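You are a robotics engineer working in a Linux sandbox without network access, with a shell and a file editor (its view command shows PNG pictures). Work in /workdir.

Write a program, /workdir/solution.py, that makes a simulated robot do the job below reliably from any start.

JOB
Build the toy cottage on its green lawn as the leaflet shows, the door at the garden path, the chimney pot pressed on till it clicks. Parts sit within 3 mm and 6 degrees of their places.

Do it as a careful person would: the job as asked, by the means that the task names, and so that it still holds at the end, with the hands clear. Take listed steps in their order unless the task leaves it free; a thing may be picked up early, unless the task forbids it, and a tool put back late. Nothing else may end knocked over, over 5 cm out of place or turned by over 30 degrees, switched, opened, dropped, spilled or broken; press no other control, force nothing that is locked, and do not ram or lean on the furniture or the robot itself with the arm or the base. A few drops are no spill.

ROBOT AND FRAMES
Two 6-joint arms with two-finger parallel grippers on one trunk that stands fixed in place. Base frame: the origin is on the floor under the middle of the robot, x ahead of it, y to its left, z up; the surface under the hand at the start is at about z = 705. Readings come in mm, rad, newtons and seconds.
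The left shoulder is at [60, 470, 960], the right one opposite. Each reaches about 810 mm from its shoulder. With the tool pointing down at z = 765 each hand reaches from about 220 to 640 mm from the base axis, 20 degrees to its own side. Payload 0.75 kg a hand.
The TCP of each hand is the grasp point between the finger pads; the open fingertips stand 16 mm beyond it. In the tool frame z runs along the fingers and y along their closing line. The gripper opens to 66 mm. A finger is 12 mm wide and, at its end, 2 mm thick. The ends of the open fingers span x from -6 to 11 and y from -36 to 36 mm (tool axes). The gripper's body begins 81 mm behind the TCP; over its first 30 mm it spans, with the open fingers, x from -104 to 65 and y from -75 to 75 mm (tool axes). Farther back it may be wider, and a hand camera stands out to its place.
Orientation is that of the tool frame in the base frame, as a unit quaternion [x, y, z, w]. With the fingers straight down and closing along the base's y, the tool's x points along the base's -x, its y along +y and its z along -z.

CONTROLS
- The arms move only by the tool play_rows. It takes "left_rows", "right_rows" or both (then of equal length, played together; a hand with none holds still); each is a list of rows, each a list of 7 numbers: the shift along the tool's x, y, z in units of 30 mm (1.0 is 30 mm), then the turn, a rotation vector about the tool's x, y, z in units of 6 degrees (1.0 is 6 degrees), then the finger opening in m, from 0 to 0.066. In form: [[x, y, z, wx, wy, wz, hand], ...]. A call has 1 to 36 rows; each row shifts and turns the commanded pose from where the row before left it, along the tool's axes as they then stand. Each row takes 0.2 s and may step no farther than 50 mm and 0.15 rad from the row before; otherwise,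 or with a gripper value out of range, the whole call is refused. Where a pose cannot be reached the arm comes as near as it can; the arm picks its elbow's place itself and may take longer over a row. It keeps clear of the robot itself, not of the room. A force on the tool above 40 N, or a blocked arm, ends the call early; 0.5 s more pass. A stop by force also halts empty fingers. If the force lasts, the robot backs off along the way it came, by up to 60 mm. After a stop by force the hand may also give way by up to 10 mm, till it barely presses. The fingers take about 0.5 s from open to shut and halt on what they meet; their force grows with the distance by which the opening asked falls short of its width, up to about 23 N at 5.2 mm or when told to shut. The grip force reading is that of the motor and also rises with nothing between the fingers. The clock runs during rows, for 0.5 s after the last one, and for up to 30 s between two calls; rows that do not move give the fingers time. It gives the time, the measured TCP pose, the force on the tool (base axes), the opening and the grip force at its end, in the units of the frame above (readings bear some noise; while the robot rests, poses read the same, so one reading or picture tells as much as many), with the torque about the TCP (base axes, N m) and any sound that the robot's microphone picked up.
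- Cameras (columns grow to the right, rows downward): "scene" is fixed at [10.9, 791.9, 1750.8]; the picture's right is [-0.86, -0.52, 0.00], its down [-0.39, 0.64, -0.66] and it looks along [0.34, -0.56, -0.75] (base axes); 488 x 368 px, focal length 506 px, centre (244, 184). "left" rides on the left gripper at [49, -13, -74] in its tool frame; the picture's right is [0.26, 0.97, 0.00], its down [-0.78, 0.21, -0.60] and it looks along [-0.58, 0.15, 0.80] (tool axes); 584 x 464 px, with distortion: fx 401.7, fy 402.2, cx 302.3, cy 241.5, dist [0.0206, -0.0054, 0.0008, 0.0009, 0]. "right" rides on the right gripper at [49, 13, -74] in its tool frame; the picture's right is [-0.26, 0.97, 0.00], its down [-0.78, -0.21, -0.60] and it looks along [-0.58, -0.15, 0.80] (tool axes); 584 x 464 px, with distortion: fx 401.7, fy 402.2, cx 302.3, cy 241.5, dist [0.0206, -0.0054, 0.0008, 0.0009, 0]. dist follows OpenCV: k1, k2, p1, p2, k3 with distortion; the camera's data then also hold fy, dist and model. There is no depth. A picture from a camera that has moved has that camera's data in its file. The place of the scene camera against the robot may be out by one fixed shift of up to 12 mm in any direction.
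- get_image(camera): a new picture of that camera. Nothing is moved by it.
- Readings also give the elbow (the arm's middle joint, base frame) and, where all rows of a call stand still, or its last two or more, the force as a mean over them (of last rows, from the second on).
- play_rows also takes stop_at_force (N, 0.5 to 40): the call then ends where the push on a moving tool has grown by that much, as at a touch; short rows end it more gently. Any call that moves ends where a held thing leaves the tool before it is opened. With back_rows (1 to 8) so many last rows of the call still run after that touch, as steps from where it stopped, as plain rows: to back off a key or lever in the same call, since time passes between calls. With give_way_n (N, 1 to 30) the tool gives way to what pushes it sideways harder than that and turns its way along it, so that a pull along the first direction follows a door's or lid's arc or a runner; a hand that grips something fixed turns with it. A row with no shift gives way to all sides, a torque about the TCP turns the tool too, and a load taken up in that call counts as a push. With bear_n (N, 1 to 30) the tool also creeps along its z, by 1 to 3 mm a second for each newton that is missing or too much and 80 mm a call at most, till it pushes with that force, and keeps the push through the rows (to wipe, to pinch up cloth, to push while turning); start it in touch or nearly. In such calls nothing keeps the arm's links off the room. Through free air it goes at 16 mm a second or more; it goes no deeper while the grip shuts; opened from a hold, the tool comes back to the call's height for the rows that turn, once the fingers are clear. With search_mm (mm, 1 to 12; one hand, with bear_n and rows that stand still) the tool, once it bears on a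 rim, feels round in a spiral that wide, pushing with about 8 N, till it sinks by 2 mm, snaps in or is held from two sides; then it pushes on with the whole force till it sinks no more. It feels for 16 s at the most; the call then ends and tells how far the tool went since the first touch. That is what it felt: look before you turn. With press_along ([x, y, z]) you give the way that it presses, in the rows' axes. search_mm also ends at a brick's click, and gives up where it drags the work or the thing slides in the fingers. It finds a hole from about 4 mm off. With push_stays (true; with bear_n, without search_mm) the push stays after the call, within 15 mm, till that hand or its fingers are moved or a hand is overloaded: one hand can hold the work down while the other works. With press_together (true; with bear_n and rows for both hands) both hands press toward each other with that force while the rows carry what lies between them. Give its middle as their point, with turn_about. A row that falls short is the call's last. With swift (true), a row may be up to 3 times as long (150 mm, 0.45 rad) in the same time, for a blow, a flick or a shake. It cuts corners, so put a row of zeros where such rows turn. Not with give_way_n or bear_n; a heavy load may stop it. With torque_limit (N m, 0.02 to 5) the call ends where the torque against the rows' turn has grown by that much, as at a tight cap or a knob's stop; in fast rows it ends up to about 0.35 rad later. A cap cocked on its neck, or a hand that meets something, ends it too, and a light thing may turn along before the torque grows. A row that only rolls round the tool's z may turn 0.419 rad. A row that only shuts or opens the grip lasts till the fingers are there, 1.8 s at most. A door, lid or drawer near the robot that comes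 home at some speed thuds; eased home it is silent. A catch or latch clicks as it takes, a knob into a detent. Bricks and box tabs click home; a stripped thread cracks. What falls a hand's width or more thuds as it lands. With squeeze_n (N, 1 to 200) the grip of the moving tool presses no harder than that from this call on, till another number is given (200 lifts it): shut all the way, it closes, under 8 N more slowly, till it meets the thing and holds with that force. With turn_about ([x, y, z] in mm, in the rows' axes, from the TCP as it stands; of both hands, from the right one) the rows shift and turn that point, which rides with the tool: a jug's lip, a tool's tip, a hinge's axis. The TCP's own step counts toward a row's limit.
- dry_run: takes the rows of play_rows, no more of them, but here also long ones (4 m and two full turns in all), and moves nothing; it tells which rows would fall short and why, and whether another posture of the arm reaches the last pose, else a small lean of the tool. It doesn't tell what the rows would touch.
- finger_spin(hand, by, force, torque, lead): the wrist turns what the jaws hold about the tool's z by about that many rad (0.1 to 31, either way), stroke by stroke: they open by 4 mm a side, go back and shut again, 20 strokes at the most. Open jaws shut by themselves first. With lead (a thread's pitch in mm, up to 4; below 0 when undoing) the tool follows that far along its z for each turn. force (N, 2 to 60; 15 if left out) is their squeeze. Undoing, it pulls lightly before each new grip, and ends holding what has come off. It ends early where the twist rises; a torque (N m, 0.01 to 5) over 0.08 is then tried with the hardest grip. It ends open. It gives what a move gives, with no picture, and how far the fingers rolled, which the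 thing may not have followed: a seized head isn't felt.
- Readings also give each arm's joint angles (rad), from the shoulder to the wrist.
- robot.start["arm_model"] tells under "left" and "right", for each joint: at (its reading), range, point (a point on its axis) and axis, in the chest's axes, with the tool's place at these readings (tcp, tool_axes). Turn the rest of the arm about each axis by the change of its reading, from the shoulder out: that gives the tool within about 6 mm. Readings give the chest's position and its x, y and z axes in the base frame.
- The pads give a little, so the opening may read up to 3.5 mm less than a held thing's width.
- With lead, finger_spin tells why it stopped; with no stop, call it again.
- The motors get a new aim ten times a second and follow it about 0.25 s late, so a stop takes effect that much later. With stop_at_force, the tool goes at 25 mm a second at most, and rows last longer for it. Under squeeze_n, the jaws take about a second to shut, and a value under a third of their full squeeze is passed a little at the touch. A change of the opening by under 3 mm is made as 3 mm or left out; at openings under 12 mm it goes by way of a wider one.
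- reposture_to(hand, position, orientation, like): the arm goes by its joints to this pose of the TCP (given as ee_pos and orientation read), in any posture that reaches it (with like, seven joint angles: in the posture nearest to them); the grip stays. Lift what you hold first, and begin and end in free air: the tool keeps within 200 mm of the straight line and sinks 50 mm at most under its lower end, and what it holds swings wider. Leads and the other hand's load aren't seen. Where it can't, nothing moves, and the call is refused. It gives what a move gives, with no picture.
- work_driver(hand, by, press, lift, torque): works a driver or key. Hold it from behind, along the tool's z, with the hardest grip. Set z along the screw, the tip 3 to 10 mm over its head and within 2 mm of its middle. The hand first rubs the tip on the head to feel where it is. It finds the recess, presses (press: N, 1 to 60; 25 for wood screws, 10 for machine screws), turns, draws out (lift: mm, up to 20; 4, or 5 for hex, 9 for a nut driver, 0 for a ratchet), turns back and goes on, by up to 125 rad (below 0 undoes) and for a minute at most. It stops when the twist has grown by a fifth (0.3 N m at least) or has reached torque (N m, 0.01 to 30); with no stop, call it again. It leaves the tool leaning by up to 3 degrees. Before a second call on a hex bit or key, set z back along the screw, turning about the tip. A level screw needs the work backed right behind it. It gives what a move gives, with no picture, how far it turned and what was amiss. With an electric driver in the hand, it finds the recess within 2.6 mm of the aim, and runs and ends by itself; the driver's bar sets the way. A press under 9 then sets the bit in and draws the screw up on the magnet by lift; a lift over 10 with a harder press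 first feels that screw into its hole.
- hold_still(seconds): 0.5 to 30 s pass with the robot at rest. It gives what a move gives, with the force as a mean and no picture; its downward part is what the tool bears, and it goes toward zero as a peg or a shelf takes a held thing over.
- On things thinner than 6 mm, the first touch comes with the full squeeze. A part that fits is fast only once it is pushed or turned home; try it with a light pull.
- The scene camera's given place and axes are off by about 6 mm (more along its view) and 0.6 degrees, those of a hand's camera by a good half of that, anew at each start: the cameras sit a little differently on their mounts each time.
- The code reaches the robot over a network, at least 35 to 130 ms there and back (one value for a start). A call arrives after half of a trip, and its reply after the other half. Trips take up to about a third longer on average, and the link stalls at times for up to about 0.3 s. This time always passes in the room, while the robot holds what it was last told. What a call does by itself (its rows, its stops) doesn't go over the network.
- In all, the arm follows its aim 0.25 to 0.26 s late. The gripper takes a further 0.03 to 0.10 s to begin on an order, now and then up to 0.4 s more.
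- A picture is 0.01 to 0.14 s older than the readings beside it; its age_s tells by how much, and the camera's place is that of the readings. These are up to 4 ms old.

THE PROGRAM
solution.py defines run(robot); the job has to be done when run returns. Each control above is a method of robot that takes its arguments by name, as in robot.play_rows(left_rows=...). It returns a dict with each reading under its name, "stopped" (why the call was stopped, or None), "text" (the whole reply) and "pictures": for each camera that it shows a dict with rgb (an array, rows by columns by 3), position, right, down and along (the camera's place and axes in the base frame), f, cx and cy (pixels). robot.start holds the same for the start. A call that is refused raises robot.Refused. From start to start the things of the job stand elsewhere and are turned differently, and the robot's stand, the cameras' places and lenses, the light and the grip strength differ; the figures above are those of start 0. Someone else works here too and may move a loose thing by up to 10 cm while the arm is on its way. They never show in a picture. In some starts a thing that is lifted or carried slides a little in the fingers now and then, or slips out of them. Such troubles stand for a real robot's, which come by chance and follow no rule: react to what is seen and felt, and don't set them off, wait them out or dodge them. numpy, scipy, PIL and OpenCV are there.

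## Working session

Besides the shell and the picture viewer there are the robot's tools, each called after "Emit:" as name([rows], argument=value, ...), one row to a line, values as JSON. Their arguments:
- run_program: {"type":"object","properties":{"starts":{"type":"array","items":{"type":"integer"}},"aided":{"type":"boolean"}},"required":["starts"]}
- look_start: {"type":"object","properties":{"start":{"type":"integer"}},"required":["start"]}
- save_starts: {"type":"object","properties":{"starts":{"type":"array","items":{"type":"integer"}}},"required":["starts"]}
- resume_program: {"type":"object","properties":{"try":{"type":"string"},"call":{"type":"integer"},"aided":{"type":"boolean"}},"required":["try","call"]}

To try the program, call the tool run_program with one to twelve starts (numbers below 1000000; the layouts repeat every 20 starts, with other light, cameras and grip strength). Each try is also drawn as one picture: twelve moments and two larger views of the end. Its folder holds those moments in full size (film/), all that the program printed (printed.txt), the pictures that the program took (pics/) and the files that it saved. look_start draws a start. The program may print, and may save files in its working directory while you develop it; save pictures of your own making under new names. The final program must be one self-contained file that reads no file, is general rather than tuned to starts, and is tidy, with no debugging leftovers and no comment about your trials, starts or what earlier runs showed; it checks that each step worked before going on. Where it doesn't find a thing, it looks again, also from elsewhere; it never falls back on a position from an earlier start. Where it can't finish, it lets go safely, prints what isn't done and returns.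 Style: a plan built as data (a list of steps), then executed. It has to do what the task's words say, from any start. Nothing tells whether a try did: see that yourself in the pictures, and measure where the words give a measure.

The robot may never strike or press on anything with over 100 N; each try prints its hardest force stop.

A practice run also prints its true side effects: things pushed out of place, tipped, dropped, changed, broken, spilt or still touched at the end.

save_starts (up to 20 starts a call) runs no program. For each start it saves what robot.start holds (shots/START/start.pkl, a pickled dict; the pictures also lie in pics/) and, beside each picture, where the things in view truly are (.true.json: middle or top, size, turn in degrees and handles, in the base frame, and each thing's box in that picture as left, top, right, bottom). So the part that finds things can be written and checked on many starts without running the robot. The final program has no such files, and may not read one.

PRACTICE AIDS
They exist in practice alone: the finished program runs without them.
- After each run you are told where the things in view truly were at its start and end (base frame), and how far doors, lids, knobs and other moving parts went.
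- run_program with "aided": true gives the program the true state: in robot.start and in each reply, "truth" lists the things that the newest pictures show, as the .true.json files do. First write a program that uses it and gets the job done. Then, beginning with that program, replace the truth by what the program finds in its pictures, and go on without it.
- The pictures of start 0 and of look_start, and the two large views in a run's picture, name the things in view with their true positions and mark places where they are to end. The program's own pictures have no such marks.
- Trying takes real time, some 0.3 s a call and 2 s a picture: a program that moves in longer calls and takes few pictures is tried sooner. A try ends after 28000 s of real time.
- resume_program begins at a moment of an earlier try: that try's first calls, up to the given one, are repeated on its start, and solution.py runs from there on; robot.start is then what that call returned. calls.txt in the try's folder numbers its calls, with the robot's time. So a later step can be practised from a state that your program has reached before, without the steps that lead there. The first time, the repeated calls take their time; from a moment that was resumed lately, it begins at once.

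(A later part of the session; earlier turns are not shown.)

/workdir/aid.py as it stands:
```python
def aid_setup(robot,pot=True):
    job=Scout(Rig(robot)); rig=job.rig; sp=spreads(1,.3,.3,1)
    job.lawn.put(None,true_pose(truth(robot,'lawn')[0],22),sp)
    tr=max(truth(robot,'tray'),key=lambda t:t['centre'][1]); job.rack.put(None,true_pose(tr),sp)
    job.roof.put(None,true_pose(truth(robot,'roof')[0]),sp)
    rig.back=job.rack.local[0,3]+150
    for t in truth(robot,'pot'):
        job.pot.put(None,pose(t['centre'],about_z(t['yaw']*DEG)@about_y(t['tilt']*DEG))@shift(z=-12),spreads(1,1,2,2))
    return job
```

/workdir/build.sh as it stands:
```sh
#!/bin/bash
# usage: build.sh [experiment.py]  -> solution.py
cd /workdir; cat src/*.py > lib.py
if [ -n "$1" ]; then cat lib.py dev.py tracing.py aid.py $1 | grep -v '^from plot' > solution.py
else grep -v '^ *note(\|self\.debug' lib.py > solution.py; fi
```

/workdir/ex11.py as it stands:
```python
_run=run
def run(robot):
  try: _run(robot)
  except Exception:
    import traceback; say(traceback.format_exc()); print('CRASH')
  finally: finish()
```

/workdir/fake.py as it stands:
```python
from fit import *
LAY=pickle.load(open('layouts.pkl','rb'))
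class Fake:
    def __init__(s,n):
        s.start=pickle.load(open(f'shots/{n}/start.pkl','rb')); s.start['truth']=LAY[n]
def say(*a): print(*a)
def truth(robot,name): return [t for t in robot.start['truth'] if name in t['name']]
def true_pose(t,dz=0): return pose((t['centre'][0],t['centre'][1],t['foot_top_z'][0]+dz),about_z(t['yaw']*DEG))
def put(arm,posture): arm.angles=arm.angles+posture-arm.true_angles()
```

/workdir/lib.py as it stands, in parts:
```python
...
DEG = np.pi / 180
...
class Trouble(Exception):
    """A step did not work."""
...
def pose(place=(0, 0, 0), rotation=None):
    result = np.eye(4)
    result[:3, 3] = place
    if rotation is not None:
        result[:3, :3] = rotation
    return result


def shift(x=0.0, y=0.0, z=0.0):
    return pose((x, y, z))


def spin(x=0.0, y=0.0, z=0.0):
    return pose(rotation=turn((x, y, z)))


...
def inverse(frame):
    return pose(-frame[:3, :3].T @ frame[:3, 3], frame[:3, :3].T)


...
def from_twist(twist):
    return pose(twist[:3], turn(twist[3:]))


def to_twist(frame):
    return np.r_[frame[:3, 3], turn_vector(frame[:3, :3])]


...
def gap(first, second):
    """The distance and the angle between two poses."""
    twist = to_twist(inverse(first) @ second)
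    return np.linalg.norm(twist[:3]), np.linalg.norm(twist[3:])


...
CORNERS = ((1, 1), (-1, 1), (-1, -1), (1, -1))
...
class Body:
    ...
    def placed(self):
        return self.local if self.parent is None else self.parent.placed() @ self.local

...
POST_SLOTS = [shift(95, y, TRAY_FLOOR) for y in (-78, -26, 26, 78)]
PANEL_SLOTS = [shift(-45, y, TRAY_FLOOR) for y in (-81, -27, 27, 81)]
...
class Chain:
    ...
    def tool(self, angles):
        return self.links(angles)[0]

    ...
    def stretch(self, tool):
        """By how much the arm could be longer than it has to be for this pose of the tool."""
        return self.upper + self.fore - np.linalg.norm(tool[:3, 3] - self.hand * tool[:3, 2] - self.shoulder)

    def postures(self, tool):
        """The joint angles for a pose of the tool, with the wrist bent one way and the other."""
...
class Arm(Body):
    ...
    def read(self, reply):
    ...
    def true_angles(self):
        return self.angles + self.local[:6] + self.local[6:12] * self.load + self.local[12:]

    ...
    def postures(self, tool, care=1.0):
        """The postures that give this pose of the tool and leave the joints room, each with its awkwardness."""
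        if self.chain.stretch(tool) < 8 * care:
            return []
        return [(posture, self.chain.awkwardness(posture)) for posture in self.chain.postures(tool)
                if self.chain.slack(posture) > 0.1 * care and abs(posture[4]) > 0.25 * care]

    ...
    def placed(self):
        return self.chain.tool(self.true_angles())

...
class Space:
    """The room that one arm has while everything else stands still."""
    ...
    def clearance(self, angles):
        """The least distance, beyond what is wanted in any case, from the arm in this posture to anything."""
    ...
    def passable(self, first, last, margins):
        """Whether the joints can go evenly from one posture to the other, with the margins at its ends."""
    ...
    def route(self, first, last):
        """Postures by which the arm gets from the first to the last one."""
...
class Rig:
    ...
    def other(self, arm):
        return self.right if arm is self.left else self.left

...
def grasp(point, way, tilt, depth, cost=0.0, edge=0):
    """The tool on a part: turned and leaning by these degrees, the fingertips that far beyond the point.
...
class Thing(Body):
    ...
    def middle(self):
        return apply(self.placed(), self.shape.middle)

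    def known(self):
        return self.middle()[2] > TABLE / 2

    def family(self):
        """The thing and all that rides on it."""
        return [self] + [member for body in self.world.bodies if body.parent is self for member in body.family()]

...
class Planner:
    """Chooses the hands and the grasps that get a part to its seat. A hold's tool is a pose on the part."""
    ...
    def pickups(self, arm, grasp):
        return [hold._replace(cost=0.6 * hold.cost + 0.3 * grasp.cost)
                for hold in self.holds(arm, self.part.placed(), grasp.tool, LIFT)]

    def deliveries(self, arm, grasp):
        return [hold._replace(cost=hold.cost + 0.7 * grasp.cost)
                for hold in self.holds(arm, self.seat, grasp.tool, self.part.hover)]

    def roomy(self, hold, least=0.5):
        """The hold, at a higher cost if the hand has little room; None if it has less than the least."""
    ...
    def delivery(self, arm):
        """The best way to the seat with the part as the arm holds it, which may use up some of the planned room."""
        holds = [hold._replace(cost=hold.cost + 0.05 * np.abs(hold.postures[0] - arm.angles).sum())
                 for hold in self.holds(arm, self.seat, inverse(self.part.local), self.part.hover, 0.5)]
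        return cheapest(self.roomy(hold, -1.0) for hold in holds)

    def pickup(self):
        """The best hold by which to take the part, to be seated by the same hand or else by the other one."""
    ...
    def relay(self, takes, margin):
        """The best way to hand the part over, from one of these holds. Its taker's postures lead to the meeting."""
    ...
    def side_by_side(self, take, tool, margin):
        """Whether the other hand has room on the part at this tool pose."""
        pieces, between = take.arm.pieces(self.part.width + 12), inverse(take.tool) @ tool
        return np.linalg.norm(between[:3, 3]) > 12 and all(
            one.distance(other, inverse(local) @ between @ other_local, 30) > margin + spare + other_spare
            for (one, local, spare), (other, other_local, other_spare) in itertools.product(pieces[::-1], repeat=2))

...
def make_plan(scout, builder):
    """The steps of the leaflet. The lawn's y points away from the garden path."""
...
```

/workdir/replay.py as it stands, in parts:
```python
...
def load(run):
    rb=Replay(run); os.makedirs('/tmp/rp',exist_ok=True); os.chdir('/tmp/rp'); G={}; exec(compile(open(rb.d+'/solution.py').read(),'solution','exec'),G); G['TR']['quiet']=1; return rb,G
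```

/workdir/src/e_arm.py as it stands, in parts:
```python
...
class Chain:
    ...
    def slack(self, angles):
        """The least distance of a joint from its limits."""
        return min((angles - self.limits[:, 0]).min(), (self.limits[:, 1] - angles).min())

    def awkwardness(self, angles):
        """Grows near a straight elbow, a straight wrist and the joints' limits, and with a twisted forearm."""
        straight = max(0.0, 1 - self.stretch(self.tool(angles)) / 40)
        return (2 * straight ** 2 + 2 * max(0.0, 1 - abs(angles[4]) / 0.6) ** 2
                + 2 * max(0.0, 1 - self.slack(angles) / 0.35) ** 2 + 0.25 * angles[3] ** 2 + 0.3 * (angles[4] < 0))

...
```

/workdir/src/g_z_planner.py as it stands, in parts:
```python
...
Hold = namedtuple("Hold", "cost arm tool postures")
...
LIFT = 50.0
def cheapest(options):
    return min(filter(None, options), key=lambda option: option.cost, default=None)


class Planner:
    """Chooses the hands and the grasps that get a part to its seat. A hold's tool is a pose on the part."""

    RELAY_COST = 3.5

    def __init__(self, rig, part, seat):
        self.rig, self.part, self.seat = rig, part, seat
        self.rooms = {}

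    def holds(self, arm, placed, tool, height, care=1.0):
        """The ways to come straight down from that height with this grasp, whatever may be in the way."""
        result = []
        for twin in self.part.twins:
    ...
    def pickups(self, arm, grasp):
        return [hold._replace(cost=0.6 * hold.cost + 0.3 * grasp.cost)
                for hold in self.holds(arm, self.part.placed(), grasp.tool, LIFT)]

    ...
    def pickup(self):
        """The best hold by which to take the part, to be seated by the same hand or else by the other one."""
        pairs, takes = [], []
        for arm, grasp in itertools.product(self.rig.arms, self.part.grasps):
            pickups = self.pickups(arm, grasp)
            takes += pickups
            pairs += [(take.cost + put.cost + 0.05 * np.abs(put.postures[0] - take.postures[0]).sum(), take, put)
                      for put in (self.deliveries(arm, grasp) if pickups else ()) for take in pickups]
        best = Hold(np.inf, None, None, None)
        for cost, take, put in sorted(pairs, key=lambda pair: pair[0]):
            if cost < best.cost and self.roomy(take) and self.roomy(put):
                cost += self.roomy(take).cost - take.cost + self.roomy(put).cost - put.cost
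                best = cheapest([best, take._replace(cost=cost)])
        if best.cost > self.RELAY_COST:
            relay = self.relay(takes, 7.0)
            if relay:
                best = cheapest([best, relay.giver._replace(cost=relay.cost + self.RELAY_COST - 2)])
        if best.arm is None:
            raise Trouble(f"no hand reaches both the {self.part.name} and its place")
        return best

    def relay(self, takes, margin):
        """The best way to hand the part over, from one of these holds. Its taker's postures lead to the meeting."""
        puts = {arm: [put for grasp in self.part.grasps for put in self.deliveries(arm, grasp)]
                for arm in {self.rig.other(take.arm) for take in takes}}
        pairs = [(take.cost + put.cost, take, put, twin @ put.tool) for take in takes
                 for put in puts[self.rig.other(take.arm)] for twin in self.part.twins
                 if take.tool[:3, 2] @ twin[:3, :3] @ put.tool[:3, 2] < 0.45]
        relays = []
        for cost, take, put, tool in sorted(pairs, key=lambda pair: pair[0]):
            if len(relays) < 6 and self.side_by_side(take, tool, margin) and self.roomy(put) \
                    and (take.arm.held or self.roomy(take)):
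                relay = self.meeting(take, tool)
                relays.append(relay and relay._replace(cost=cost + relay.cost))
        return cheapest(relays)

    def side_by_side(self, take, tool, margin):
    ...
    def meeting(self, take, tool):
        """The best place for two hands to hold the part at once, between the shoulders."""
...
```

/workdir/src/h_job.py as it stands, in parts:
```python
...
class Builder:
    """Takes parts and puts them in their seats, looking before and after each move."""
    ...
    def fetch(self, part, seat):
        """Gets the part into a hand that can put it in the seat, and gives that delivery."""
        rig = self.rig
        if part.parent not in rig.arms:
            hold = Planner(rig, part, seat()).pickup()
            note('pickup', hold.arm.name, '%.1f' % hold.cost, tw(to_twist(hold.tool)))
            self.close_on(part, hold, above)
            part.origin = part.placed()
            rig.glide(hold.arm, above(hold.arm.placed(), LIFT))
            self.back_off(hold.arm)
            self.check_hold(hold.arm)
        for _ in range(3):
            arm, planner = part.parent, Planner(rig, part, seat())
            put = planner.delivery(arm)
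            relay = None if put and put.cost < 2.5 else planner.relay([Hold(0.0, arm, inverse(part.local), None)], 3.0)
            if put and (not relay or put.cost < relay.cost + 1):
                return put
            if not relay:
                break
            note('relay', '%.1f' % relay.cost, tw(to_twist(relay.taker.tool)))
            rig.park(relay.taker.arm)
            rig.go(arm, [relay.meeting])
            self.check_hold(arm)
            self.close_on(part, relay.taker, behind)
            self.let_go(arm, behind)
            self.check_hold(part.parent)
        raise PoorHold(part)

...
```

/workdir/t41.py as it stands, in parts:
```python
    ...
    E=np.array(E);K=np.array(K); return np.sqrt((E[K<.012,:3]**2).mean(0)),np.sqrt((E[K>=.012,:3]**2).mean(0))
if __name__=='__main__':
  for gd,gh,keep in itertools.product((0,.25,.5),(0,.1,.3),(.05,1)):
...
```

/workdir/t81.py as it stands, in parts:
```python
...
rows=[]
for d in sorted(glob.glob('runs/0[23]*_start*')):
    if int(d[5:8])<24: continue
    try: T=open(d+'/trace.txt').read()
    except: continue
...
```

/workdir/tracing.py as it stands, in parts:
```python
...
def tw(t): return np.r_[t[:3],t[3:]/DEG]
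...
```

```bash
cd /workdir && cat > t82.py <<'E'
from fake import *
exec(open('aid.py').read())
def tilt(T): return np.degrees(np.arccos(-T[2,2]))
for n in map(int,sys.argv[1:]):
    job=aid_setup(Fake(n)); t0=time.time(); out=[]
    L=job.lawn; S=job.rig.left.chain.shoulder
    seats=sorted([shift(55*x,40*y,-16) for x,y in CORNERS],key=lambda s:-np.linalg.norm((L.placed()@s)[:3,3]-S))
    steps=[(p,L,s) for p,s in zip(job.posts,seats)]+[(job.panels[2],L,shift(0,40,0)),(job.panels[0],L,shift(55,0,0)@spin(z=np.pi/2)),(job.panels[3],L,shift(-55,0,0)@spin(z=np.pi/2)),(job.panels[1],L,shift(0,-40,0))]
    for p,b,s in steps:
        pl=Planner(job.rig,p,b.placed()@s); pl.RELAY_COST=99
        try: c=pl.pickup()
        except Trouble: c=None
        if not c or c.cost>1.0:
            t='%2d %-13s'%(n,p.name)
            if c:
                p.put(c.arm,inverse(c.tool),np.zeros(6)); c.arm.held=p; d=pl.delivery(c.arm); ch=c.arm.chain
                t+=' direct %s%2d/%.1f put %.1f s%3d'%(c.arm.name[0],tilt(c.tool),c.cost,d.cost,min(ch.stretch(ch.tool(q)) for q in d.postures)); c.arm.held=None
                p.put(None,c.arm.placed()@p.local,np.zeros(6)); 
                i=job.parts.index(p); p.put(job.rack,(POST_SLOTS+PANEL_SLOTS)[i],np.zeros(6))
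            takes=[h for a in job.rig.arms for g in p.grasps for h in pl.pickups(a,g)]
            r=pl.relay(takes,7.0)
            if r:
                a=r.taker.arm; p.put(a,inverse(r.taker.tool),np.zeros(6)); a.held=p; d=pl.delivery(a); a.held=None
                t+='  relay %.1f: giver %s%d, taker %d put %.1f s%d'%(r.cost,r.giver.arm.name[0],tilt(r.giver.tool),tilt(r.taker.tool),d.cost,min(a.chain.stretch(a.chain.tool(q)) for q in d.postures))
            print(t,flush=True)
        p.put(b,s,np.zeros(6))
E
(python3 t82.py 0 1 2 3 4 5 6 7 8 9 > /tmp/a.txt &  python3 t82.py 10 11 12 13 14 15 16 17 18 19 > /tmp/b.txt; wait); cat /tmp/a.txt /tmp/b.txt
```

```text
 0 post          direct l48/2.3 put 1.0 s 28  relay 1.1: giver l48, taker 24 put 0.2 s85
 0 blue panel    direct l32/1.8 put 0.9 s 18  relay 1.1: giver l48, taker 24 put 0.2 s38
 0 white panel   direct l32/1.8 put 1.0 s 16  relay 1.1: giver l48, taker 15 put 0.5 s69Traceback (most recent call last):
  File "/workdir/t82.py", line 17, in <module>
    t+=' direct %s%2d/%.1f put %.1f s%3d'%(c.arm.name[0],tilt(c.tool),c.cost,d.cost,min(ch.stretch(ch.tool(q)) for q in d.postures)); c.arm.held=None
                                                                             ^^^^^^
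AttributeError: 'NoneType' object has no attribute 'cost'
Traceback (most recent call last):
  File "/workdir/t82.py", line 17, in <module>
    t+=' direct %s%2d/%.1f put %.1f s%3d'%(c.arm.name[0],tilt(c.tool),c.cost,d.cost,min(ch.stretch(ch.tool(q)) for q in d.postures)); c.arm.held=None
                                                                             ^^^^^^
AttributeError: 'NoneType' object has no attribute 'cost'
```

```bash
cd /workdir && sed -i "s/t+=' direct %s%2d\/%.1f put %.1f s%3d'%(c.arm.name\[0\],tilt(c.tool),c.cost,d.cost,min(ch.stretch(ch.tool(q)) for q in d.postures)); c.arm.held=None/t+=' direct %s%2d\/%.1f put %.1f s%3d'%(c.arm.name[0],tilt(c.tool),c.cost,d.cost,min(ch.stretch(ch.tool(q)) for q in d.postures)) if d else ' no direct'; c.arm.held=None/" t82.py && (python3 t82.py 0 1 2 3 4 5 6 7 8 9 > /tmp/a.txt &  python3 t82.py 10 11 12 13 14 15 16 17 18 19 > /tmp/b.txt; wait); cat /tmp/a.txt /tmp/b.txt
```

```text
 0 post          direct l48/2.3 put 1.0 s 28  relay 1.1: giver l48, taker 24 put 0.2 s85
 0 blue panel    direct l32/1.8 put 0.9 s 18  relay 1.1: giver l48, taker 24 put 0.2 s38
 0 white panel   direct l32/1.8 put 1.0 s 16  relay 1.1: giver l48, taker 15 put 0.5 s69
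 4 white panel   no direct  relay 1.1: giver l48, taker 15 put 0.5 s26
 6 white panel   no direct  relay 1.0: giver l48, taker 24 put 0.1 s43
 8 white panel   direct l24/1.5 put 1.1 s 13
 9 post          no direct  relay 1.8: giver l48, taker 32 put 0.5 s29
 9 post          direct l40/1.7 put 0.7 s 27  relay 1.4: giver l48, taker 24 put 0.2 s35
 9 blue panel    direct l40/2.1 put 1.1 s 24
 9 white panel   no direct  relay 1.1: giver l48, taker 24 put 0.2 s32
11 white panel   no direct  relay 1.0: giver l48, taker 24 put 0.2 s173
12 post          direct l32/1.1 put 0.6 s 26  relay 1.1: giver l48, taker 24 put 0.2 s32
12 yellow panel  direct l32/1.6 put 1.0 s 17  relay 1.5: giver l32, taker 40 put 1.0 s41
13 post          direct r40/1.4 put 0.3 s 71  relay 1.3: giver l48, taker 24 put 0.2 s39
13 white panel   direct l32/1.9 put 1.0 s 16  relay 1.4: giver l40, taker 32 put 1.1 s35
13 yellow panel  no direct  relay 1.1: giver l48, taker 24 put 0.1 s78
14 white panel   no direct  relay 1.1: giver l48, taker 15 put 0.4 s37
17 post          direct l40/1.7 put 0.7 s 27  relay 1.9: giver l48, taker 40 put 0.6 s29
17 white panel   direct l32/1.3 put 0.4 s 32
17 yellow panel  no direct  relay 1.2: giver l48, taker 24 put 0.3 s36
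```

```bash
cd /workdir && cat > t83.py <<'E'
from replay import *
import itertools
rb,G=load('036_start113'); P=G['Planner']; _r=P.relay
def relay(self,takes,margin):
    r=_r(self,takes,margin)
    if r is None and takes[0].arm.held:
        take=takes[0]; tw,to_twist=G['tw'],G['to_twist']
        print('call',rb.i,tw(to_twist(take.tool)),take.tool[:3,2])
        arm=self.rig.other(take.arm)
        puts=[put for g in self.part.grasps for put in self.deliveries(arm,g)]
        print(len(puts))
        for put in sorted(puts,key=lambda p:p.cost):
            for twin in self.part.twins:
                tool=twin@put.tool; dot=take.tool[:3,2]@tool[:3,2]
                if dot<0.6:
                    print('%.2f'%put.cost,np.round(tool[:3,3]),np.round(tool[:3,2],2),'dot %.2f'%dot,[self.side_by_side(take,tool,m) for m in (3,0)],bool(self.roomy(put)))
        raise Stop
    return r
P.relay=relay
try: G['run'](rb)
except Stop: pass
E
python3 t83.py | head -70
```

```text
yellow panel: the yellow panel has not gone in
call 369 [   8.63    0.15   81.61 -173.65   -0.17   45.55] [-0.49  0.01 -0.87]
209
0.29 [-7.  0. 74.] [ 0.41 -0.   -0.91] dot 0.60 [False, False] True
0.37 [ 0.  0. 77.] [ 0.41  0.   -0.91] dot 0.60 [np.False_, np.False_] True
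0.43 [ 1. -0. 74.] [ 0.41 -0.   -0.91] dot 0.60 [np.False_, np.False_] True
0.44 [-15.   0.  74.] [ 0.41 -0.   -0.91] dot 0.60 [False, False] True
0.51 [ 8.  0. 77.] [ 0.41  0.   -0.91] dot 0.60 [np.False_, np.False_] True
0.51 [-8.  0. 77.] [ 0.41  0.   -0.91] dot 0.60 [False, False] True
0.55 [-8.  0. 72.] [ 0.53 -0.   -0.85] dot 0.48 [False, False] True
0.57 [ 9. -0. 74.] [ 0.41 -0.   -0.91] dot 0.60 [np.False_, np.False_] True
0.58 [-23.   0.  74.] [ 0.41 -0.   -0.91] dot 0.60 [False, False] True
0.65 [16.  0. 77.] [ 0.41  0.   -0.91] dot 0.60 [np.False_, np.False_] True
0.65 [-16.   0.  77.] [ 0.41  0.   -0.91] dot 0.60 [False, False] True
0.68 [-1.  0. 77.] [ 0.53  0.   -0.85] dot 0.48 [np.False_, np.False_] True
0.68 [-0.  0. 72.] [ 0.53 -0.   -0.85] dot 0.48 [False, False] True
0.69 [-16.   0.  72.] [ 0.53 -0.   -0.85] dot 0.48 [False, False] True
0.71 [17. -0. 74.] [ 0.41 -0.   -0.91] dot 0.60 [np.False_, np.False_] True
0.72 [-31.   0.  74.] [ 0.41 -0.   -0.91] dot 0.60 [False, False] False
0.78 [24.  0. 77.] [ 0.41  0.   -0.91] dot 0.60 [False, False] True
0.79 [-24.   0.  77.] [ 0.41  0.   -0.91] dot 0.60 [False, False] True
0.81 [ 7.  0. 77.] [ 0.53  0.   -0.85] dot 0.48 [np.False_, np.False_] True
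0.82 [-9.  0. 77.] [ 0.53  0.   -0.85] dot 0.48 [False, False] True
0.82 [ 8. -0. 72.] [ 0.53 -0.   -0.85] dot 0.48 [np.False_, np.False_] True
0.83 [-24.   0.  72.] [ 0.53 -0.   -0.85] dot 0.48 [False, False] False
0.89 [-9.  0. 71.] [ 0.64 -0.   -0.77] dot 0.35 [False, False] True
0.95 [15.  0. 77.] [ 0.53  0.   -0.85] dot 0.48 [np.False_, np.False_] True
0.96 [16. -0. 72.] [ 0.53 -0.   -0.85] dot 0.48 [np.False_, np.False_] True
0.96 [-17.   0.  77.] [ 0.53  0.   -0.85] dot 0.48 [False, False] True
0.97 [-32.   0.  72.] [ 0.53 -0.   -0.85] dot 0.48 [True, True] False
1.03 [-1.  0. 71.] [ 0.64 -0.   -0.77] dot 0.35 [False, False] True
1.03 [-17.   0.  71.] [ 0.64 -0.   -0.77] dot 0.35 [False, True] True
1.09 [23.  0. 77.] [ 0.53  0.   -0.85] dot 0.48 [False, False] True
1.09 [-3.  0. 77.] [ 0.64  0.   -0.77] dot 0.35 [False, False] True
1.10 [-25.   0.  77.] [ 0.53  0.   -0.85] dot 0.48 [False, False] True
1.16 [ 7. -0. 71.] [ 0.64 -0.   -0.77] dot 0.35 [np.False_, np.False_] True
1.18 [-25.   0.  71.] [ 0.64 -0.   -0.77] dot 0.35 [True, True] False
1.23 [ 5.  0. 77.] [ 0.64  0.   -0.77] dot 0.35 [np.False_, np.False_] True
1.24 [-11.   0.  77.] [ 0.64  0.   -0.77] dot 0.35 [False, False] True
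1.30 [15. -0. 71.] [ 0.64 -0.   -0.77] dot 0.35 [False, False] True
1.32 [-33.   0.  71.] [ 0.64 -0.   -0.77] dot 0.35 [True, True] False
1.33 [-9.  0. 70.] [ 0.74 -0.   -0.67] dot 0.22 [False, False] False
1.36 [13.  0. 77.] [ 0.64  0.   -0.77] dot 0.35 [np.False_, np.False_] True
1.38 [-19.   0.  77.] [ 0.64  0.   -0.77] dot 0.35 [False, False] False
1.46 [-1.  0. 70.] [ 0.74 -0.   -0.67] dot 0.22 [False, False] False
1.47 [-17.   0.  70.] [ 0.74 -0.   -0.67] dot 0.22 [False, True] False
1.50 [21.  0. 77.] [ 0.64  0.   -0.77] dot 0.35 [False, False] True
1.52 [-27.   0.  77.] [ 0.64  0.   -0.77] dot 0.35 [False, False] False
1.60 [ 7. -0. 70.] [ 0.74 -0.   -0.67] dot 0.22 [np.False_, np.False_] True
1.61 [-25.   0.  70.] [ 0.74 -0.   -0.67] dot 0.22 [True, True] False
1.62 [-4.  0. 76.] [ 0.74  0.   -0.67] dot 0.22 [False, False] True
1.73 [15. -0. 70.] [ 0.74 -0.   -0.67] dot 0.22 [False, False] True
1.75 [ 4.  0. 76.] [ 0.74  0.   -0.67] dot 0.22 [np.False_, np.False_] True
1.76 [-33.   0.  70.] [ 0.74 -0.   -0.67] dot 0.22 [True, True] False
1.76 [-12.   0.  76.] [ 0.74  0.   -0.67] dot 0.22 [False, False] False
1.84 [-10.   0.  69.] [ 0.83 -0.   -0.56] dot 0.08 [False, False] False
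1.89 [12.  0. 76.] [ 0.74  0.   -0.67] dot 0.22 [np.False_, np.False_] True
1.91 [-20.   0.  76.] [ 0.74  0.   -0.67] dot 0.22 [False, False] False
1.97 [-2.  0. 69.] [ 0.83 -0.   -0.56] dot 0.08 [False, False] False
1.98 [-18.   0.  69.] [ 0.83 -0.   -0.56] dot 0.08 [False, False] False
2.03 [20.  0. 76.] [ 0.74  0.   -0.67] dot 0.22 [False, False] False
2.05 [-28.   0.  76.] [ 0.74  0.   -0.67] dot 0.22 [True, True] False
2.11 [ 6. -0. 69.] [ 0.83 -0.   -0.56] dot 0.08 [False, False] False
2.12 [-26.   0.  69.] [ 0.83 -0.   -0.56] dot 0.08 [True, True] False
2.24 [-5.  0. 76.] [ 0.83  0.   -0.56] dot 0.08 [False, False] False
2.25 [14. -0. 69.] [ 0.83 -0.   -0.56] dot 0.08 [False, False] False
2.26 [-34.   0.  69.] [ 0.83 -0.   -0.56] dot 0.08 [True, True] False
2.30 [-9.  0. 71.] [ 0.64 -0.   -0.77] dot 0.35 [False, False] True
2.33 [-9.  0. 70.] [ 0.74 -0.   -0.67] dot 0.22 [False, False] False
2.34 [-8.  0. 72.] [ 0.53 -0.   -0.85] dot 0.48 [False, False] TrueException ignored on flushing sys.stdout:
BrokenPipeError: [Errno 32] Broken pipe
```

```bash
cd /workdir && cat > t84.py <<'E'
import glob,re,numpy as np
from fake import *
n=0; 
for d in sorted(glob.glob('runs/0[23]*_start*')):
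    if int(d[5:8])<24 or int(d[5:8]) in (29,31,32,33,34,35): continue
    try: T=open(d+'/trace.txt').read()
    except: continue
    for sec in T.split('=====')[1:]:
        name=sec.split('\n')[0].strip()
        m=re.search(r'\npickup (\w+) ([\d.]+) \[(.*?)\]((?:(?!\npickup|\nrelay).)*?)\nput (\w+) ([\d.]+) \[(.*?)\]',sec,re.S)
        for t in re.findall(r'\nTROUBLE (.*)',sec): print('     ',d[5:],name,':',t[:90])
        if not m: continue
        f=lambda s: from_twist(np.array(s.split(),float)*np.repeat([1,DEG],3))
        a,b=f(m.group(3)),f(m.group(7)); k=24 if 'pot' in name else 4 if 'post' in name else 2
        e=min((to_twist(inverse(a)@spin(z=2*np.pi*j/k)@b) for j in range(k)),key=lambda e:np.linalg.norm(e[3:]))
        n+=1
        if np.linalg.norm(e[:3])>2.5 or (np.linalg.norm(e[3:])>2.5*DEG and 'pot' not in name): print(d[5:],name,np.round(e[:3],1),np.round(e[3:]/DEG,1))
print(n)
E
python3 t84.py
```

```text
024_start26 stand post 3 in a socket [-0.1 -0.1 -2.9] [-0.1 -0.2  0.3]
      024_start26 stand post 4 in a socket : the post has not gone inTraceback (most recent call last):
  File "/workdir/t84.py", line 14, in <module>
    a,b=f(m.group(3)),f(m.group(7)); k=24 if 'pot' in name else 4 if 'post' in name else 2
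        ~^^^^^^^^^^^^
  File "/workdir/t84.py", line 13, in <lambda>
    f=lambda s: from_twist(np.array(s.split(),float)*np.repeat([1,DEG],3))
                           ~~~~~~~~^^^^^^^^^^^^^^^^^
ValueError: could not convert string to float: ']'
```

```bash
cd /workdir && sed -i 's/\\\[(\.\*?)\\\]/\\[([^\\]]*)\\]/g' t84.py && grep -n "re.search" t84.py && python3 t84.py
```

```text
10:        m=re.search(r'\npickup (\w+) ([\d.]+) \[([^\]]*)\]((?:(?!\npickup|\nrelay).)*?)\nput (\w+) ([\d.]+) \[([^\]]*)\]',sec,re.S)
024_start26 stand post 3 in a socket [-0.1 -0.1 -2.9] [-0.1 -0.2  0.3]
      024_start26 stand post 4 in a socket : the post has not gone in
      024_start29 stand post 1 in a socket : no hand reaches both the post and its place
      024_start29 stand post 1 in a socket : no hand reaches both the post and its place
      024_start29 stand post 1 in a socket : no hand reaches both the post and its place
      024_start29 stand post 1 in a socket : no hand reaches both the post and its place
      024_start29 stand post 1 in a socket : no hand reaches both the post and its place
      024_start29 stand post 1 in a socket : no hand reaches both the post and its place
      024_start29 stand post 1 in a socket : no hand reaches both the post and its place
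      024_start30 set the pot on the chimney : the pot has not gone in
024_start31 stand post 4 in a socket [ 1.3  0.2 -7.1] [ 0.  -0.5  0.3]
      024_start31 slide in the door at the path : the yellow panel is not in its seat
      024_start31 slide in the door at the path : the right arm finds no free way
      024_start31 set the roof on : the right arm was stopped: stopped in row 6 (right hand): the held thing left the tool; th
024_start32 stand post 4 in a socket [-1.6 -0.2 -3. ] [0.  0.7 0.1]
025_start33 stand post 2 in a socket [-0.5 -0.2  2.5] [-0.1 -0.  -0.1]
      025_start33 set the pot on the chimney : the pot is not where it was
      025_start33 set the pot on the chimney : the pot has not gone in
025_start34 set the pot on the chimney [ 0.9  0.1 -2.9] [-0.2  1.7 -0.1]
      025_start35 set the pot on the chimney : the pot has not gone in
025_start35 set the pot on the chimney [-0.9  0.1 -2.7] [ 0.4 -5.3 -0.5]
      025_start37 stand post 1 in a socket : the post has not gone in
      025_start37 set the pot on the chimney : the pot has not gone in
      025_start41 set the pot on the chimney : the lawn is not where it was
      025_start41 set the pot on the chimney : no hand gets a view
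      025_start45 slide in one side wall : the white panel is stuck
025_start49 set the pot on the chimney [ 2.5  0.2 -2. ] [-0.1 -6.4  0. ]
      026_start33 slide in the door at the path : the yellow panel is stuck
      026_start33 slide in the door at the path : the yellow panel is stuck
      026_start33 slide in the door at the path : the yellow panel is stuck
      026_start33 slide in the door at the path : the yellow panel is stuck
      026_start33 slide in the door at the path : the yellow panel is stuck
      026_start33 slide in the door at the path : the yellow panel is stuck
      026_start33 slide in the door at the path : the yellow panel is stuck
      026_start53 slide in the door at the path : the yellow panel is stuck
      026_start53 slide in the door at the path : the yellow panel is stuck
      026_start53 slide in the door at the path : the yellow panel is stuck
      026_start53 slide in the door at the path : the yellow panel is caught
      026_start53 slide in the door at the path : the yellow panel is stuck
      026_start53 slide in the door at the path : the yellow panel is caught
      026_start53 set the roof on : the roof is caught
      027_start33 slide in the back wall : the blue panel is stuck
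      027_start33 set the roof on : the right arm was stopped: stopped in row 9 (right hand): the held thing left the tool; th
      027_start33 set the pot on the chimney : the pot is caught
      027_start46 stand post 4 in a socket : the post has not gone in
      027_start53 slide in the other side wall : the white panel is not in its seat
      027_start53 slide in the other side wall : the lawn is not where it was
      027_start53 set the roof on : the roof is caught
      027_start53 set the pot on the chimney : the pot is caught
      027_start53 set the pot on the chimney : the pot is caught
      027_start53 set the pot on the chimney : the pot is caught
      027_start53 set the pot on the chimney : the pot is caught
      027_start53 set the pot on the chimney : the pot is caught
      027_start53 set the pot on the chimney : the pot is caught
      027_start53 set the pot on the chimney : the pot is caught
028_start33 stand post 2 in a socket [ 2.7  0.1 -4.6] [-0.  -0.3  0.1]
028_start33 stand post 4 in a socket [ 3.2  0.2 -7.7] [0.  0.6 0.2]
      028_start34 slide in one side wall : the white panel is not where it was
028_start34 set the pot on the chimney [ 2.  -0.  -2.5] [ 0.2 -0.9  0.2]
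028_start50 stand post 4 in a socket [-1.1 -0.1  2.5] [-0.6  0.5  0.2]
      028_start50 slide in the other side wall : the white panel is stuck
      028_start52 set the roof on : the roof is caught
      028_start53 set the roof on : the roof is caught
      028_start53 set the roof on : the roof is caught
      028_start54 slide in one side wall : the white panel is not where it was
      028_start54 slide in one side wall : the white panel is not where it was
      028_start55 set the roof on : the roof is caught
028_start55 set the pot on the chimney [-0.7  0.1 -2.5] [ 0.2 -5.7 -0.3]
      030_start100 stand post 3 in a socket : the post has not gone in
030_start100 stand post 3 in a socket [-0.8  0.1 -4.7] [0.1 0.1 0. ]
030_start102 stand post 4 in a socket [-0.9 -0.3  2.5] [ 0.2  0.9 -0.1]
030_start102 slide in the other side wall [ 0.3  0.2 -3.1] [ 0.1 -0.1  0.1]
030_start106 stand post 1 in a socket [1.6 0.2 2.2] [0.1 0.1 0.1]
030_start107 stand post 2 in a socket [ 0.5  0.1 -4.4] [ 0.1 -0.3  0.3]
030_start108 stand post 4 in a socket [ 2.2  0.2 -6.3] [-0.2 -0.2  0.4]
      030_start108 set the roof on : the roof is not where it was
      036_start113 slide in the door at the path : the yellow panel has not gone in
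      036_start113 slide in the door at the path : the yellow panel is not held as it has to be
      036_start113 slide in the door at the path : no hand reaches both the yellow panel and its place
      036_start113 slide in the door at the path : no hand reaches both the yellow panel and its place
      036_start113 slide in the door at the path : no hand reaches both the yellow panel and its place
      036_start113 slide in the door at the path : no hand reaches both the yellow panel and its place
      036_start113 slide in the door at the path : no hand reaches both the yellow panel and its place
036_start114 set the pot on the chimney [-2.2  0.1  1.2] [0.1 3.3 0.2]
      036_start117 slide in one side wall : the right arm was stopped: stopped (right hand): the force on the tool passed its limit at
036_start119 stand post 2 in a socket [ 1.6  0.1 -8.4] [ 0.3 -0.9  0.4]
      036_start129 stand post 1 in a socket : the left arm finds no free way
      036_start129 stand post 1 in a socket : the left arm finds no free way
      036_start129 stand post 1 in a socket : the left arm finds no free way
      036_start129 stand post 1 in a socket : the left arm finds no free way
036_start129 stand post 2 in a socket [-2.1 -0.2  1.4] [-0.1 -0.2  0.1]
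036_start133 stand post 2 in a socket [ 5.5 -0.  -9. ] [-0.  -0.5 -0.3]
      036_start133 set the roof on : the right arm was stopped: stopped in row 8 (right hand): the held thing left the tool; th
525
```

```bash
cd /workdir && grep -H "^moved" runs/02[4-8]*/trace.txt runs/030*/trace.txt runs/036*/trace.txt | sed 's/Match(share=//g; s/np.float64//g; s/count=//g' | awk '{print $1,$2,$3}' | sed 's/([(0-9.),]*//g' | sort | uniq -c | awk '{printf "%s %s %s %s; ", $1,$2,$3,$4} END {print ""}' | sed 's/runs\///g; s/\/trace.txt:moved//g'; for r in 024_start31 027_start33 036_start133 030_start108; do echo $r; grep -n "set the roof on" -A12 runs/$r/trace.txt | grep -v "  match" | cut -c1-160 | head -6; done
```

```text
1 036_start133 post ; 
024_start31
321:===== set the roof on
322-pickup right 0.2 [  4.2   0.   72.    0.  180.    0. ]
325-gripped 27.5 [ 0.1  -0.28  0.18 -0.09 -0.13 -0.1 ]
326-  call 445 play_rows stopped stopped in row 6 (right hand): the held thing left the tool; the commanded pose is now the measured one ['stopped in row 6 (rig
327-TROUBLE the right arm was stopped: stopped in row 6 (right hand): the held thing left the tool; the commanded pose is now the measured one
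331-   spot roof 0.74 [ 285. -311.  752.] [-0. -0.  1.] 84 0.97
027_start33
288:===== set the roof on
289-pickup right 0.4 [   6.79    0.     70.45   -0.   -164.     -0.  ]
292-gripped 27.5 [-0.46  0.2  -0.23  0.03 -0.08 -0.14]
293-  call 431 play_rows stopped stopped in row 9 (right hand): the held thing left the tool; the commanded pose is now the measured one ['stopped in row 9 (rig
294-TROUBLE the right arm was stopped: stopped in row 9 (right hand): the held thing left the tool; the commanded pose is now the measured one
297-   spot roof 0.74 [ 387. -237.  752.] [-0. -0.  1.] 105 0.99/141
036_start133
279:===== set the roof on
280-pickup right 0.4 [   6.79    0.     70.45   -0.   -164.     -0.  ]
283-gripped 27.5 [ 0.58  0.5  -0.17 -0.17  0.11  0.1 ]
284-  call 384 play_rows stopped stopped in row 8 (right hand): the held thing left the tool; the commanded pose is now the measured one ['stopped in row 8 (rig
285-TROUBLE the right arm was stopped: stopped in row 8 (right hand): the held thing left the tool; the commanded pose is now the measured one
288-   spot roof 0.74 [ 386. -237.  752.] [-0.   -0.01  1.  ] 104 0.99/140
030_start108
270:===== set the roof on
271-pickup right 2.8 [  0.    10.24  69.57  98.86 -98.86  44.01]
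274-gripped 27.5 [-0.38  1.04  0.2  -0.04  0.18 -0.02]
275-TROUBLE the roof is not where it was
276-  REFUSED reposture_to it found no way there; nothing moved right [ 494. -186. 1055.] [0.52 0.14 0.   1.56 0.21 0.8  2.61]
277-  REFUSED reposture_to it found no way there; nothing moved right [ 499. -131.  958.] [0.6  0.28 0.   1.79 0.64 0.26 2.49]
```

```bash
cd /workdir && cat > t85.py <<'E'
from fake import *
exec(open('aid.py').read())
job=aid_setup(Fake(9)); rig=job.rig
L=job.lawn; p=job.posts[0]
s=max([shift(55*x,40*y,-16) for x,y in CORNERS],key=lambda s:np.linalg.norm((L.placed()@s)[:3,3]-p.middle()))
c=Planner(rig,p,L.placed()@s).pickup(); print(c.arm.name,c.cost,np.round(to_twist(c.tool),2))
c.arm.opening=32
sp=Space(rig,c.arm,openings=[32]); print([round(sp.clearance(q),1) for q in c.postures])
ok=0
for k in range(6):
    t0=time.time()
    try: r=sp.route(c.arm.true_angles(),c.postures[0]); print(len(r),'%.1fs'%(time.time()-t0))
    except NoWay: print('no way','%.1fs'%(time.time()-t0))
E
python3 t85.py; cat t53.py
```

```text
left 3.3423984120348376 [-0.   -8.76 44.23 -1.73 -1.73 -0.77]
[np.float64(5.6), np.float64(5.6), np.float64(5.7)]
no way 4.5s
no way 4.5s
no way 5.0s
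no way 4.3s
no way 4.7s
2 2.3s
from fake import *
exec(open('aid.py').read())
def tilt(T): return np.degrees(np.arccos(-T[2,2]))
for seed in range(int(sys.argv[1]),int(sys.argv[2])):
    n=seed%20; r=np.random.default_rng(seed)
    job=aid_setup(Fake(n)); t0=time.time(); out=[]; b=Builder(job)
    for t,yaw in ((job.lawn,180),(job.rack,5),(job.roof,180),(job.pot,180)):
        m=pose(t.middle()); t.local=shift(*r.uniform(-12,12,2))@m@spin(z=r.uniform(-yaw,yaw)*DEG)@inverse(m)@t.local
    bad=False
    for st in make_plan(job,b):
        if st.action!=b.fit: continue
        p,base,seats,_=st.arguments
        if not p.known(): continue
        free=[seat for seat in seats if all(gap(seat, other.local)[0] > 10 for other in base.family()[1:])]
        s=max(free, key=lambda seat: np.linalg.norm((base.placed() @ seat)[:3, 3] - p.middle()))
        try:
            pl=Planner(job.rig,p,base.placed()@s); c=pl.pickup(); t='%s%3d/%.1f'%(c.arm.name[0],tilt(c.tool),c.cost)
            p.put(c.arm,inverse(c.tool),np.zeros(6)); c.arm.held=p
            d=pl.delivery(c.arm)
            if not d or d.cost>2.5:
                q=pl.relay([Hold(0,c.arm,c.tool,None)],3); t+='>%d/%.1f(%s)'%(tilt(q.taker.tool),q.cost,d and '%.1f'%d.cost) if q else '>none(%s)'%(d and '%.1f'%d.cost)
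                bad|=not q and not d
            c.arm.held=None
            out.append(t)
        except Trouble: out.append('  --    '); bad=True
        p.put(base,s,np.zeros(6))
    print('BAD' if bad else 'ok ','%3d'%seed,np.round(job.lawn.middle()[:2]),int(yaw_of(job.lawn.local)/DEG),' '.join(out),'%.1fs'%(time.time()-t0),flush=True)
```

```bash
cd /workdir && cp -r src old/src_f && python3 - <<'E'
import re
def sub(f,a,b):
    s=open(f).read(); assert s.count(a)==1,(f,a,s.count(a)); open(f,'w').write(s.replace(a,b))
sub('src/e_arm.py','return (2 * straight ** 2 + 2 *','return (3 * straight ** 2 + 2 *')
sub('src/e_arm.py','''            if chain.slack(between) < 0.05 or self.clearance(between) < 18 \\
                    or not self.passable(start, between, (margin, 18)):''','''            if chain.slack(between) < 0.05 or chain.stretch(chain.tool(between)) < 30 or self.clearance(between) < 18 \\
                    or not self.passable(start, between, (margin, 18)):''')
sub('src/g_z_planner.py','''        return [hold._replace(cost=0.6 * hold.cost + 0.3 * grasp.cost)
                for hold in self.holds(arm, self.part.placed(), grasp.tool, LIFT)]''','''        height = LIFT + max(0.0, self.part.shape.high[2] - 15 - grasp.tool[2, 3])
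        return [hold._replace(cost=0.6 * hold.cost + 0.3 * grasp.cost)
                for hold in self.holds(arm, self.part.placed(), grasp.tool, height)]''')
sub('src/g_z_planner.py','    RELAY_COST = 3.5\n','    RELAY_COST = 0.8\n')
sub('src/g_z_planner.py','''        if best.cost > self.RELAY_COST:
            relay = self.relay(takes, 7.0)
            if relay:
                best = cheapest([best, relay.giver._replace(cost=relay.cost + self.RELAY_COST - 2)])
        if best.arm is None:
            raise Trouble(f"no hand reaches both the {self.part.name} and its place")
        return best

    def relay(self, takes, margin):
        """The best way to hand the part over, from one of these holds. Its taker's postures lead to the meeting."""
        puts = {arm: [put for grasp in self.part.grasps for put in self.deliveries(arm, grasp)]
                for arm in {self.rig.other(take.arm) for take in takes}}
        pairs = [(take.cost + put.cost, take, put, twin @ put.tool) for take in takes
                 for put in puts[self.rig.other(take.arm)] for twin in self.part.twins
                 if take.tool[:3, 2] @ twin[:3, :3] @ put.tool[:3, 2] < 0.45]
''','''        relay = self.relay(takes, 7.0, best.cost)
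        if relay:
            return relay.giver._replace(cost=relay.cost)
        if best.arm is None:
            raise Trouble(f"no hand reaches both the {self.part.name} and its place")
        return best

    def relay(self, takes, margin, limit):
        """The best way to hand the part over from one of these holds, if it costs less than the limit."""
        puts = {arm: [put for grasp in self.part.grasps for put in self.deliveries(arm, grasp)]
                for arm in {self.rig.other(take.arm) for take in takes if take.cost + self.RELAY_COST < limit}}
        pairs = [(take.cost + put.cost + self.RELAY_COST, take, put, twin @ put.tool) for take in takes
                 for put in puts.get(self.rig.other(take.arm), ()) if take.cost + put.cost + self.RELAY_COST < limit
                 for twin in self.part.twins if take.tool[:3, 2] @ twin[:3, :3] @ put.tool[:3, 2] < 0.45]
''')
sub('src/g_z_planner.py','''                relays.append(relay and relay._replace(cost=cost + relay.cost))
        return cheapest(relays)
''','''                relays.append(relay and relay._replace(cost=cost + relay.cost))
        return cheapest(relay for relay in relays if relay and relay.cost < limit)
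''')
sub('src/h_job.py','''            relay = None if put and put.cost < 2.5 else planner.relay([Hold(0.0, arm, inverse(part.local), None)], 3.0)
            if put and (not relay or put.cost < relay.cost + 1):
                return put
            if not relay:
                break
''','''            relay = planner.relay([Hold(0.0, arm, inverse(part.local), None)], 3.0, put.cost if put else np.inf)
            if put and not relay:
                return put
            if not relay:
                break
''')
E
cat > t80.py <<'E'
from fake import *
exec(open('aid.py').read())
def tilt(T): return np.degrees(np.arccos(-T[2,2]))
def chain_plan(job,p,seat):
    t0=time.time(); c=Planner(job.rig,p,seat).pickup(); t='%s%2d/%.1f'%(c.arm.name[0],tilt(c.tool),c.cost); arm,tool=c.arm,c.tool; ok=True
    for _ in range(3):
        p.put(arm,inverse(tool),np.zeros(6)); arm.held=p; pl=Planner(job.rig,p,seat)
        d=pl.delivery(arm); r=pl.relay([Hold(0,arm,tool,None)],3,d.cost if d else np.inf); arm.held=None
        if not r: break
        arm,tool=r.taker.arm,r.taker.tool; t+='>%d'%tilt(tool)
    t+=' s%d'%min(arm.chain.stretch(arm.chain.tool(q)) for q in d.postures) if d else ' NONE'
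    if time.time()-t0>4: t+=' %.0fs'%(time.time()-t0)
    return t
if __name__=='__main__':
  for seed in map(int,sys.argv[1:]):
    n=seed%20; r=np.random.default_rng(seed); job=aid_setup(Fake(n)); out=[]; b=Builder(job)
    if seed>=20:
        for t,yaw in ((job.lawn,180),(job.rack,5),(job.roof,180),(job.pot,180)):
            m=pose(t.middle()); t.local=shift(*r.uniform(-12,12,2))@m@spin(z=r.uniform(-yaw,yaw)*DEG)@inverse(m)@t.local
    for st in make_plan(job,b):
        if st.action!=b.fit: continue
        p,base,seats,_=st.arguments
        if not p.known(): continue
        free=[seat for seat in seats if all(gap(seat, other.local)[0] > 10 for other in base.family()[1:])]
        s=max(free, key=lambda seat: np.linalg.norm((base.placed() @ seat)[:3, 3] - p.middle()))
        try: out.append('%-14s'%chain_plan(job,p,base.placed()@s))
        except Trouble: out.append('  -- NONE    ')
        p.put(base,s,np.zeros(6))
    print('%2d'%seed,np.round(job.lawn.middle()[:2]),'|'.join(out),flush=True)
E
./build.sh ex11.py; (python3 t80.py 0 1 2 3 4 5 6 7 8 9 > /tmp/a.txt &  python3 t80.py 10 11 12 13 14 15 16 17 18 19 > /tmp/b.txt; wait); cat /tmp/a.txt /tmp/b.txt; python3 t85.py
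```

```text
left 3.379258078414199 [-0.   -8.76 44.23 -1.73 -1.73 -0.77]
[np.float64(5.6), np.float64(5.6), np.float64(5.7)]
no way 4.5s
no way 4.5s
no way 4.9s
no way 4.3s
no way 4.8s
2 2.3sTraceback (most recent call last):
  File "<stdin>", line 5, in <module>
  File "<stdin>", line 3, in sub
AssertionError: ('src/e_arm.py', '            if chain.slack(between) < 0.05 or self.clearance(between) < 18 \\\n                    or not self.passable(start, between, (margin, 18)):', 0)
Traceback (most recent call last):
  File "/workdir/t80.py", line 26, in <module>
    try: out.append('%-14s'%chain_plan(job,p,base.placed()@s))
                            ~~~~~~~~~~^^^^^^^^^^^^^^^^^^^^^^^
  File "/workdir/t80.py", line 8, in chain_plan
    d=pl.delivery(arm); r=pl.relay([Hold(0,arm,tool,None)],3,d.cost if d else np.inf); arm.held=None
                          ~~~~~~~~^^^^^^^^^^^^^^^^^^^^^^^^^^^^^^^^^^^^^^^^^^^^^^^^^^^
TypeError: Planner.relay() takes 3 positional arguments but 4 were given
Traceback (most recent call last):
  File "/workdir/t80.py", line 26, in <module>
    try: out.append('%-14s'%chain_plan(job,p,base.placed()@s))
                            ~~~~~~~~~~^^^^^^^^^^^^^^^^^^^^^^^
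  File "/workdir/t80.py", line 8, in chain_plan
    d=pl.delivery(arm); r=pl.relay([Hold(0,arm,tool,None)],3,d.cost if d else np.inf); arm.held=None
                          ~~~~~~~~^^^^^^^^^^^^^^^^^^^^^^^^^^^^^^^^^^^^^^^^^^^^^^^^^^^
TypeError: Planner.relay() takes 3 positional arguments but 4 were given
```

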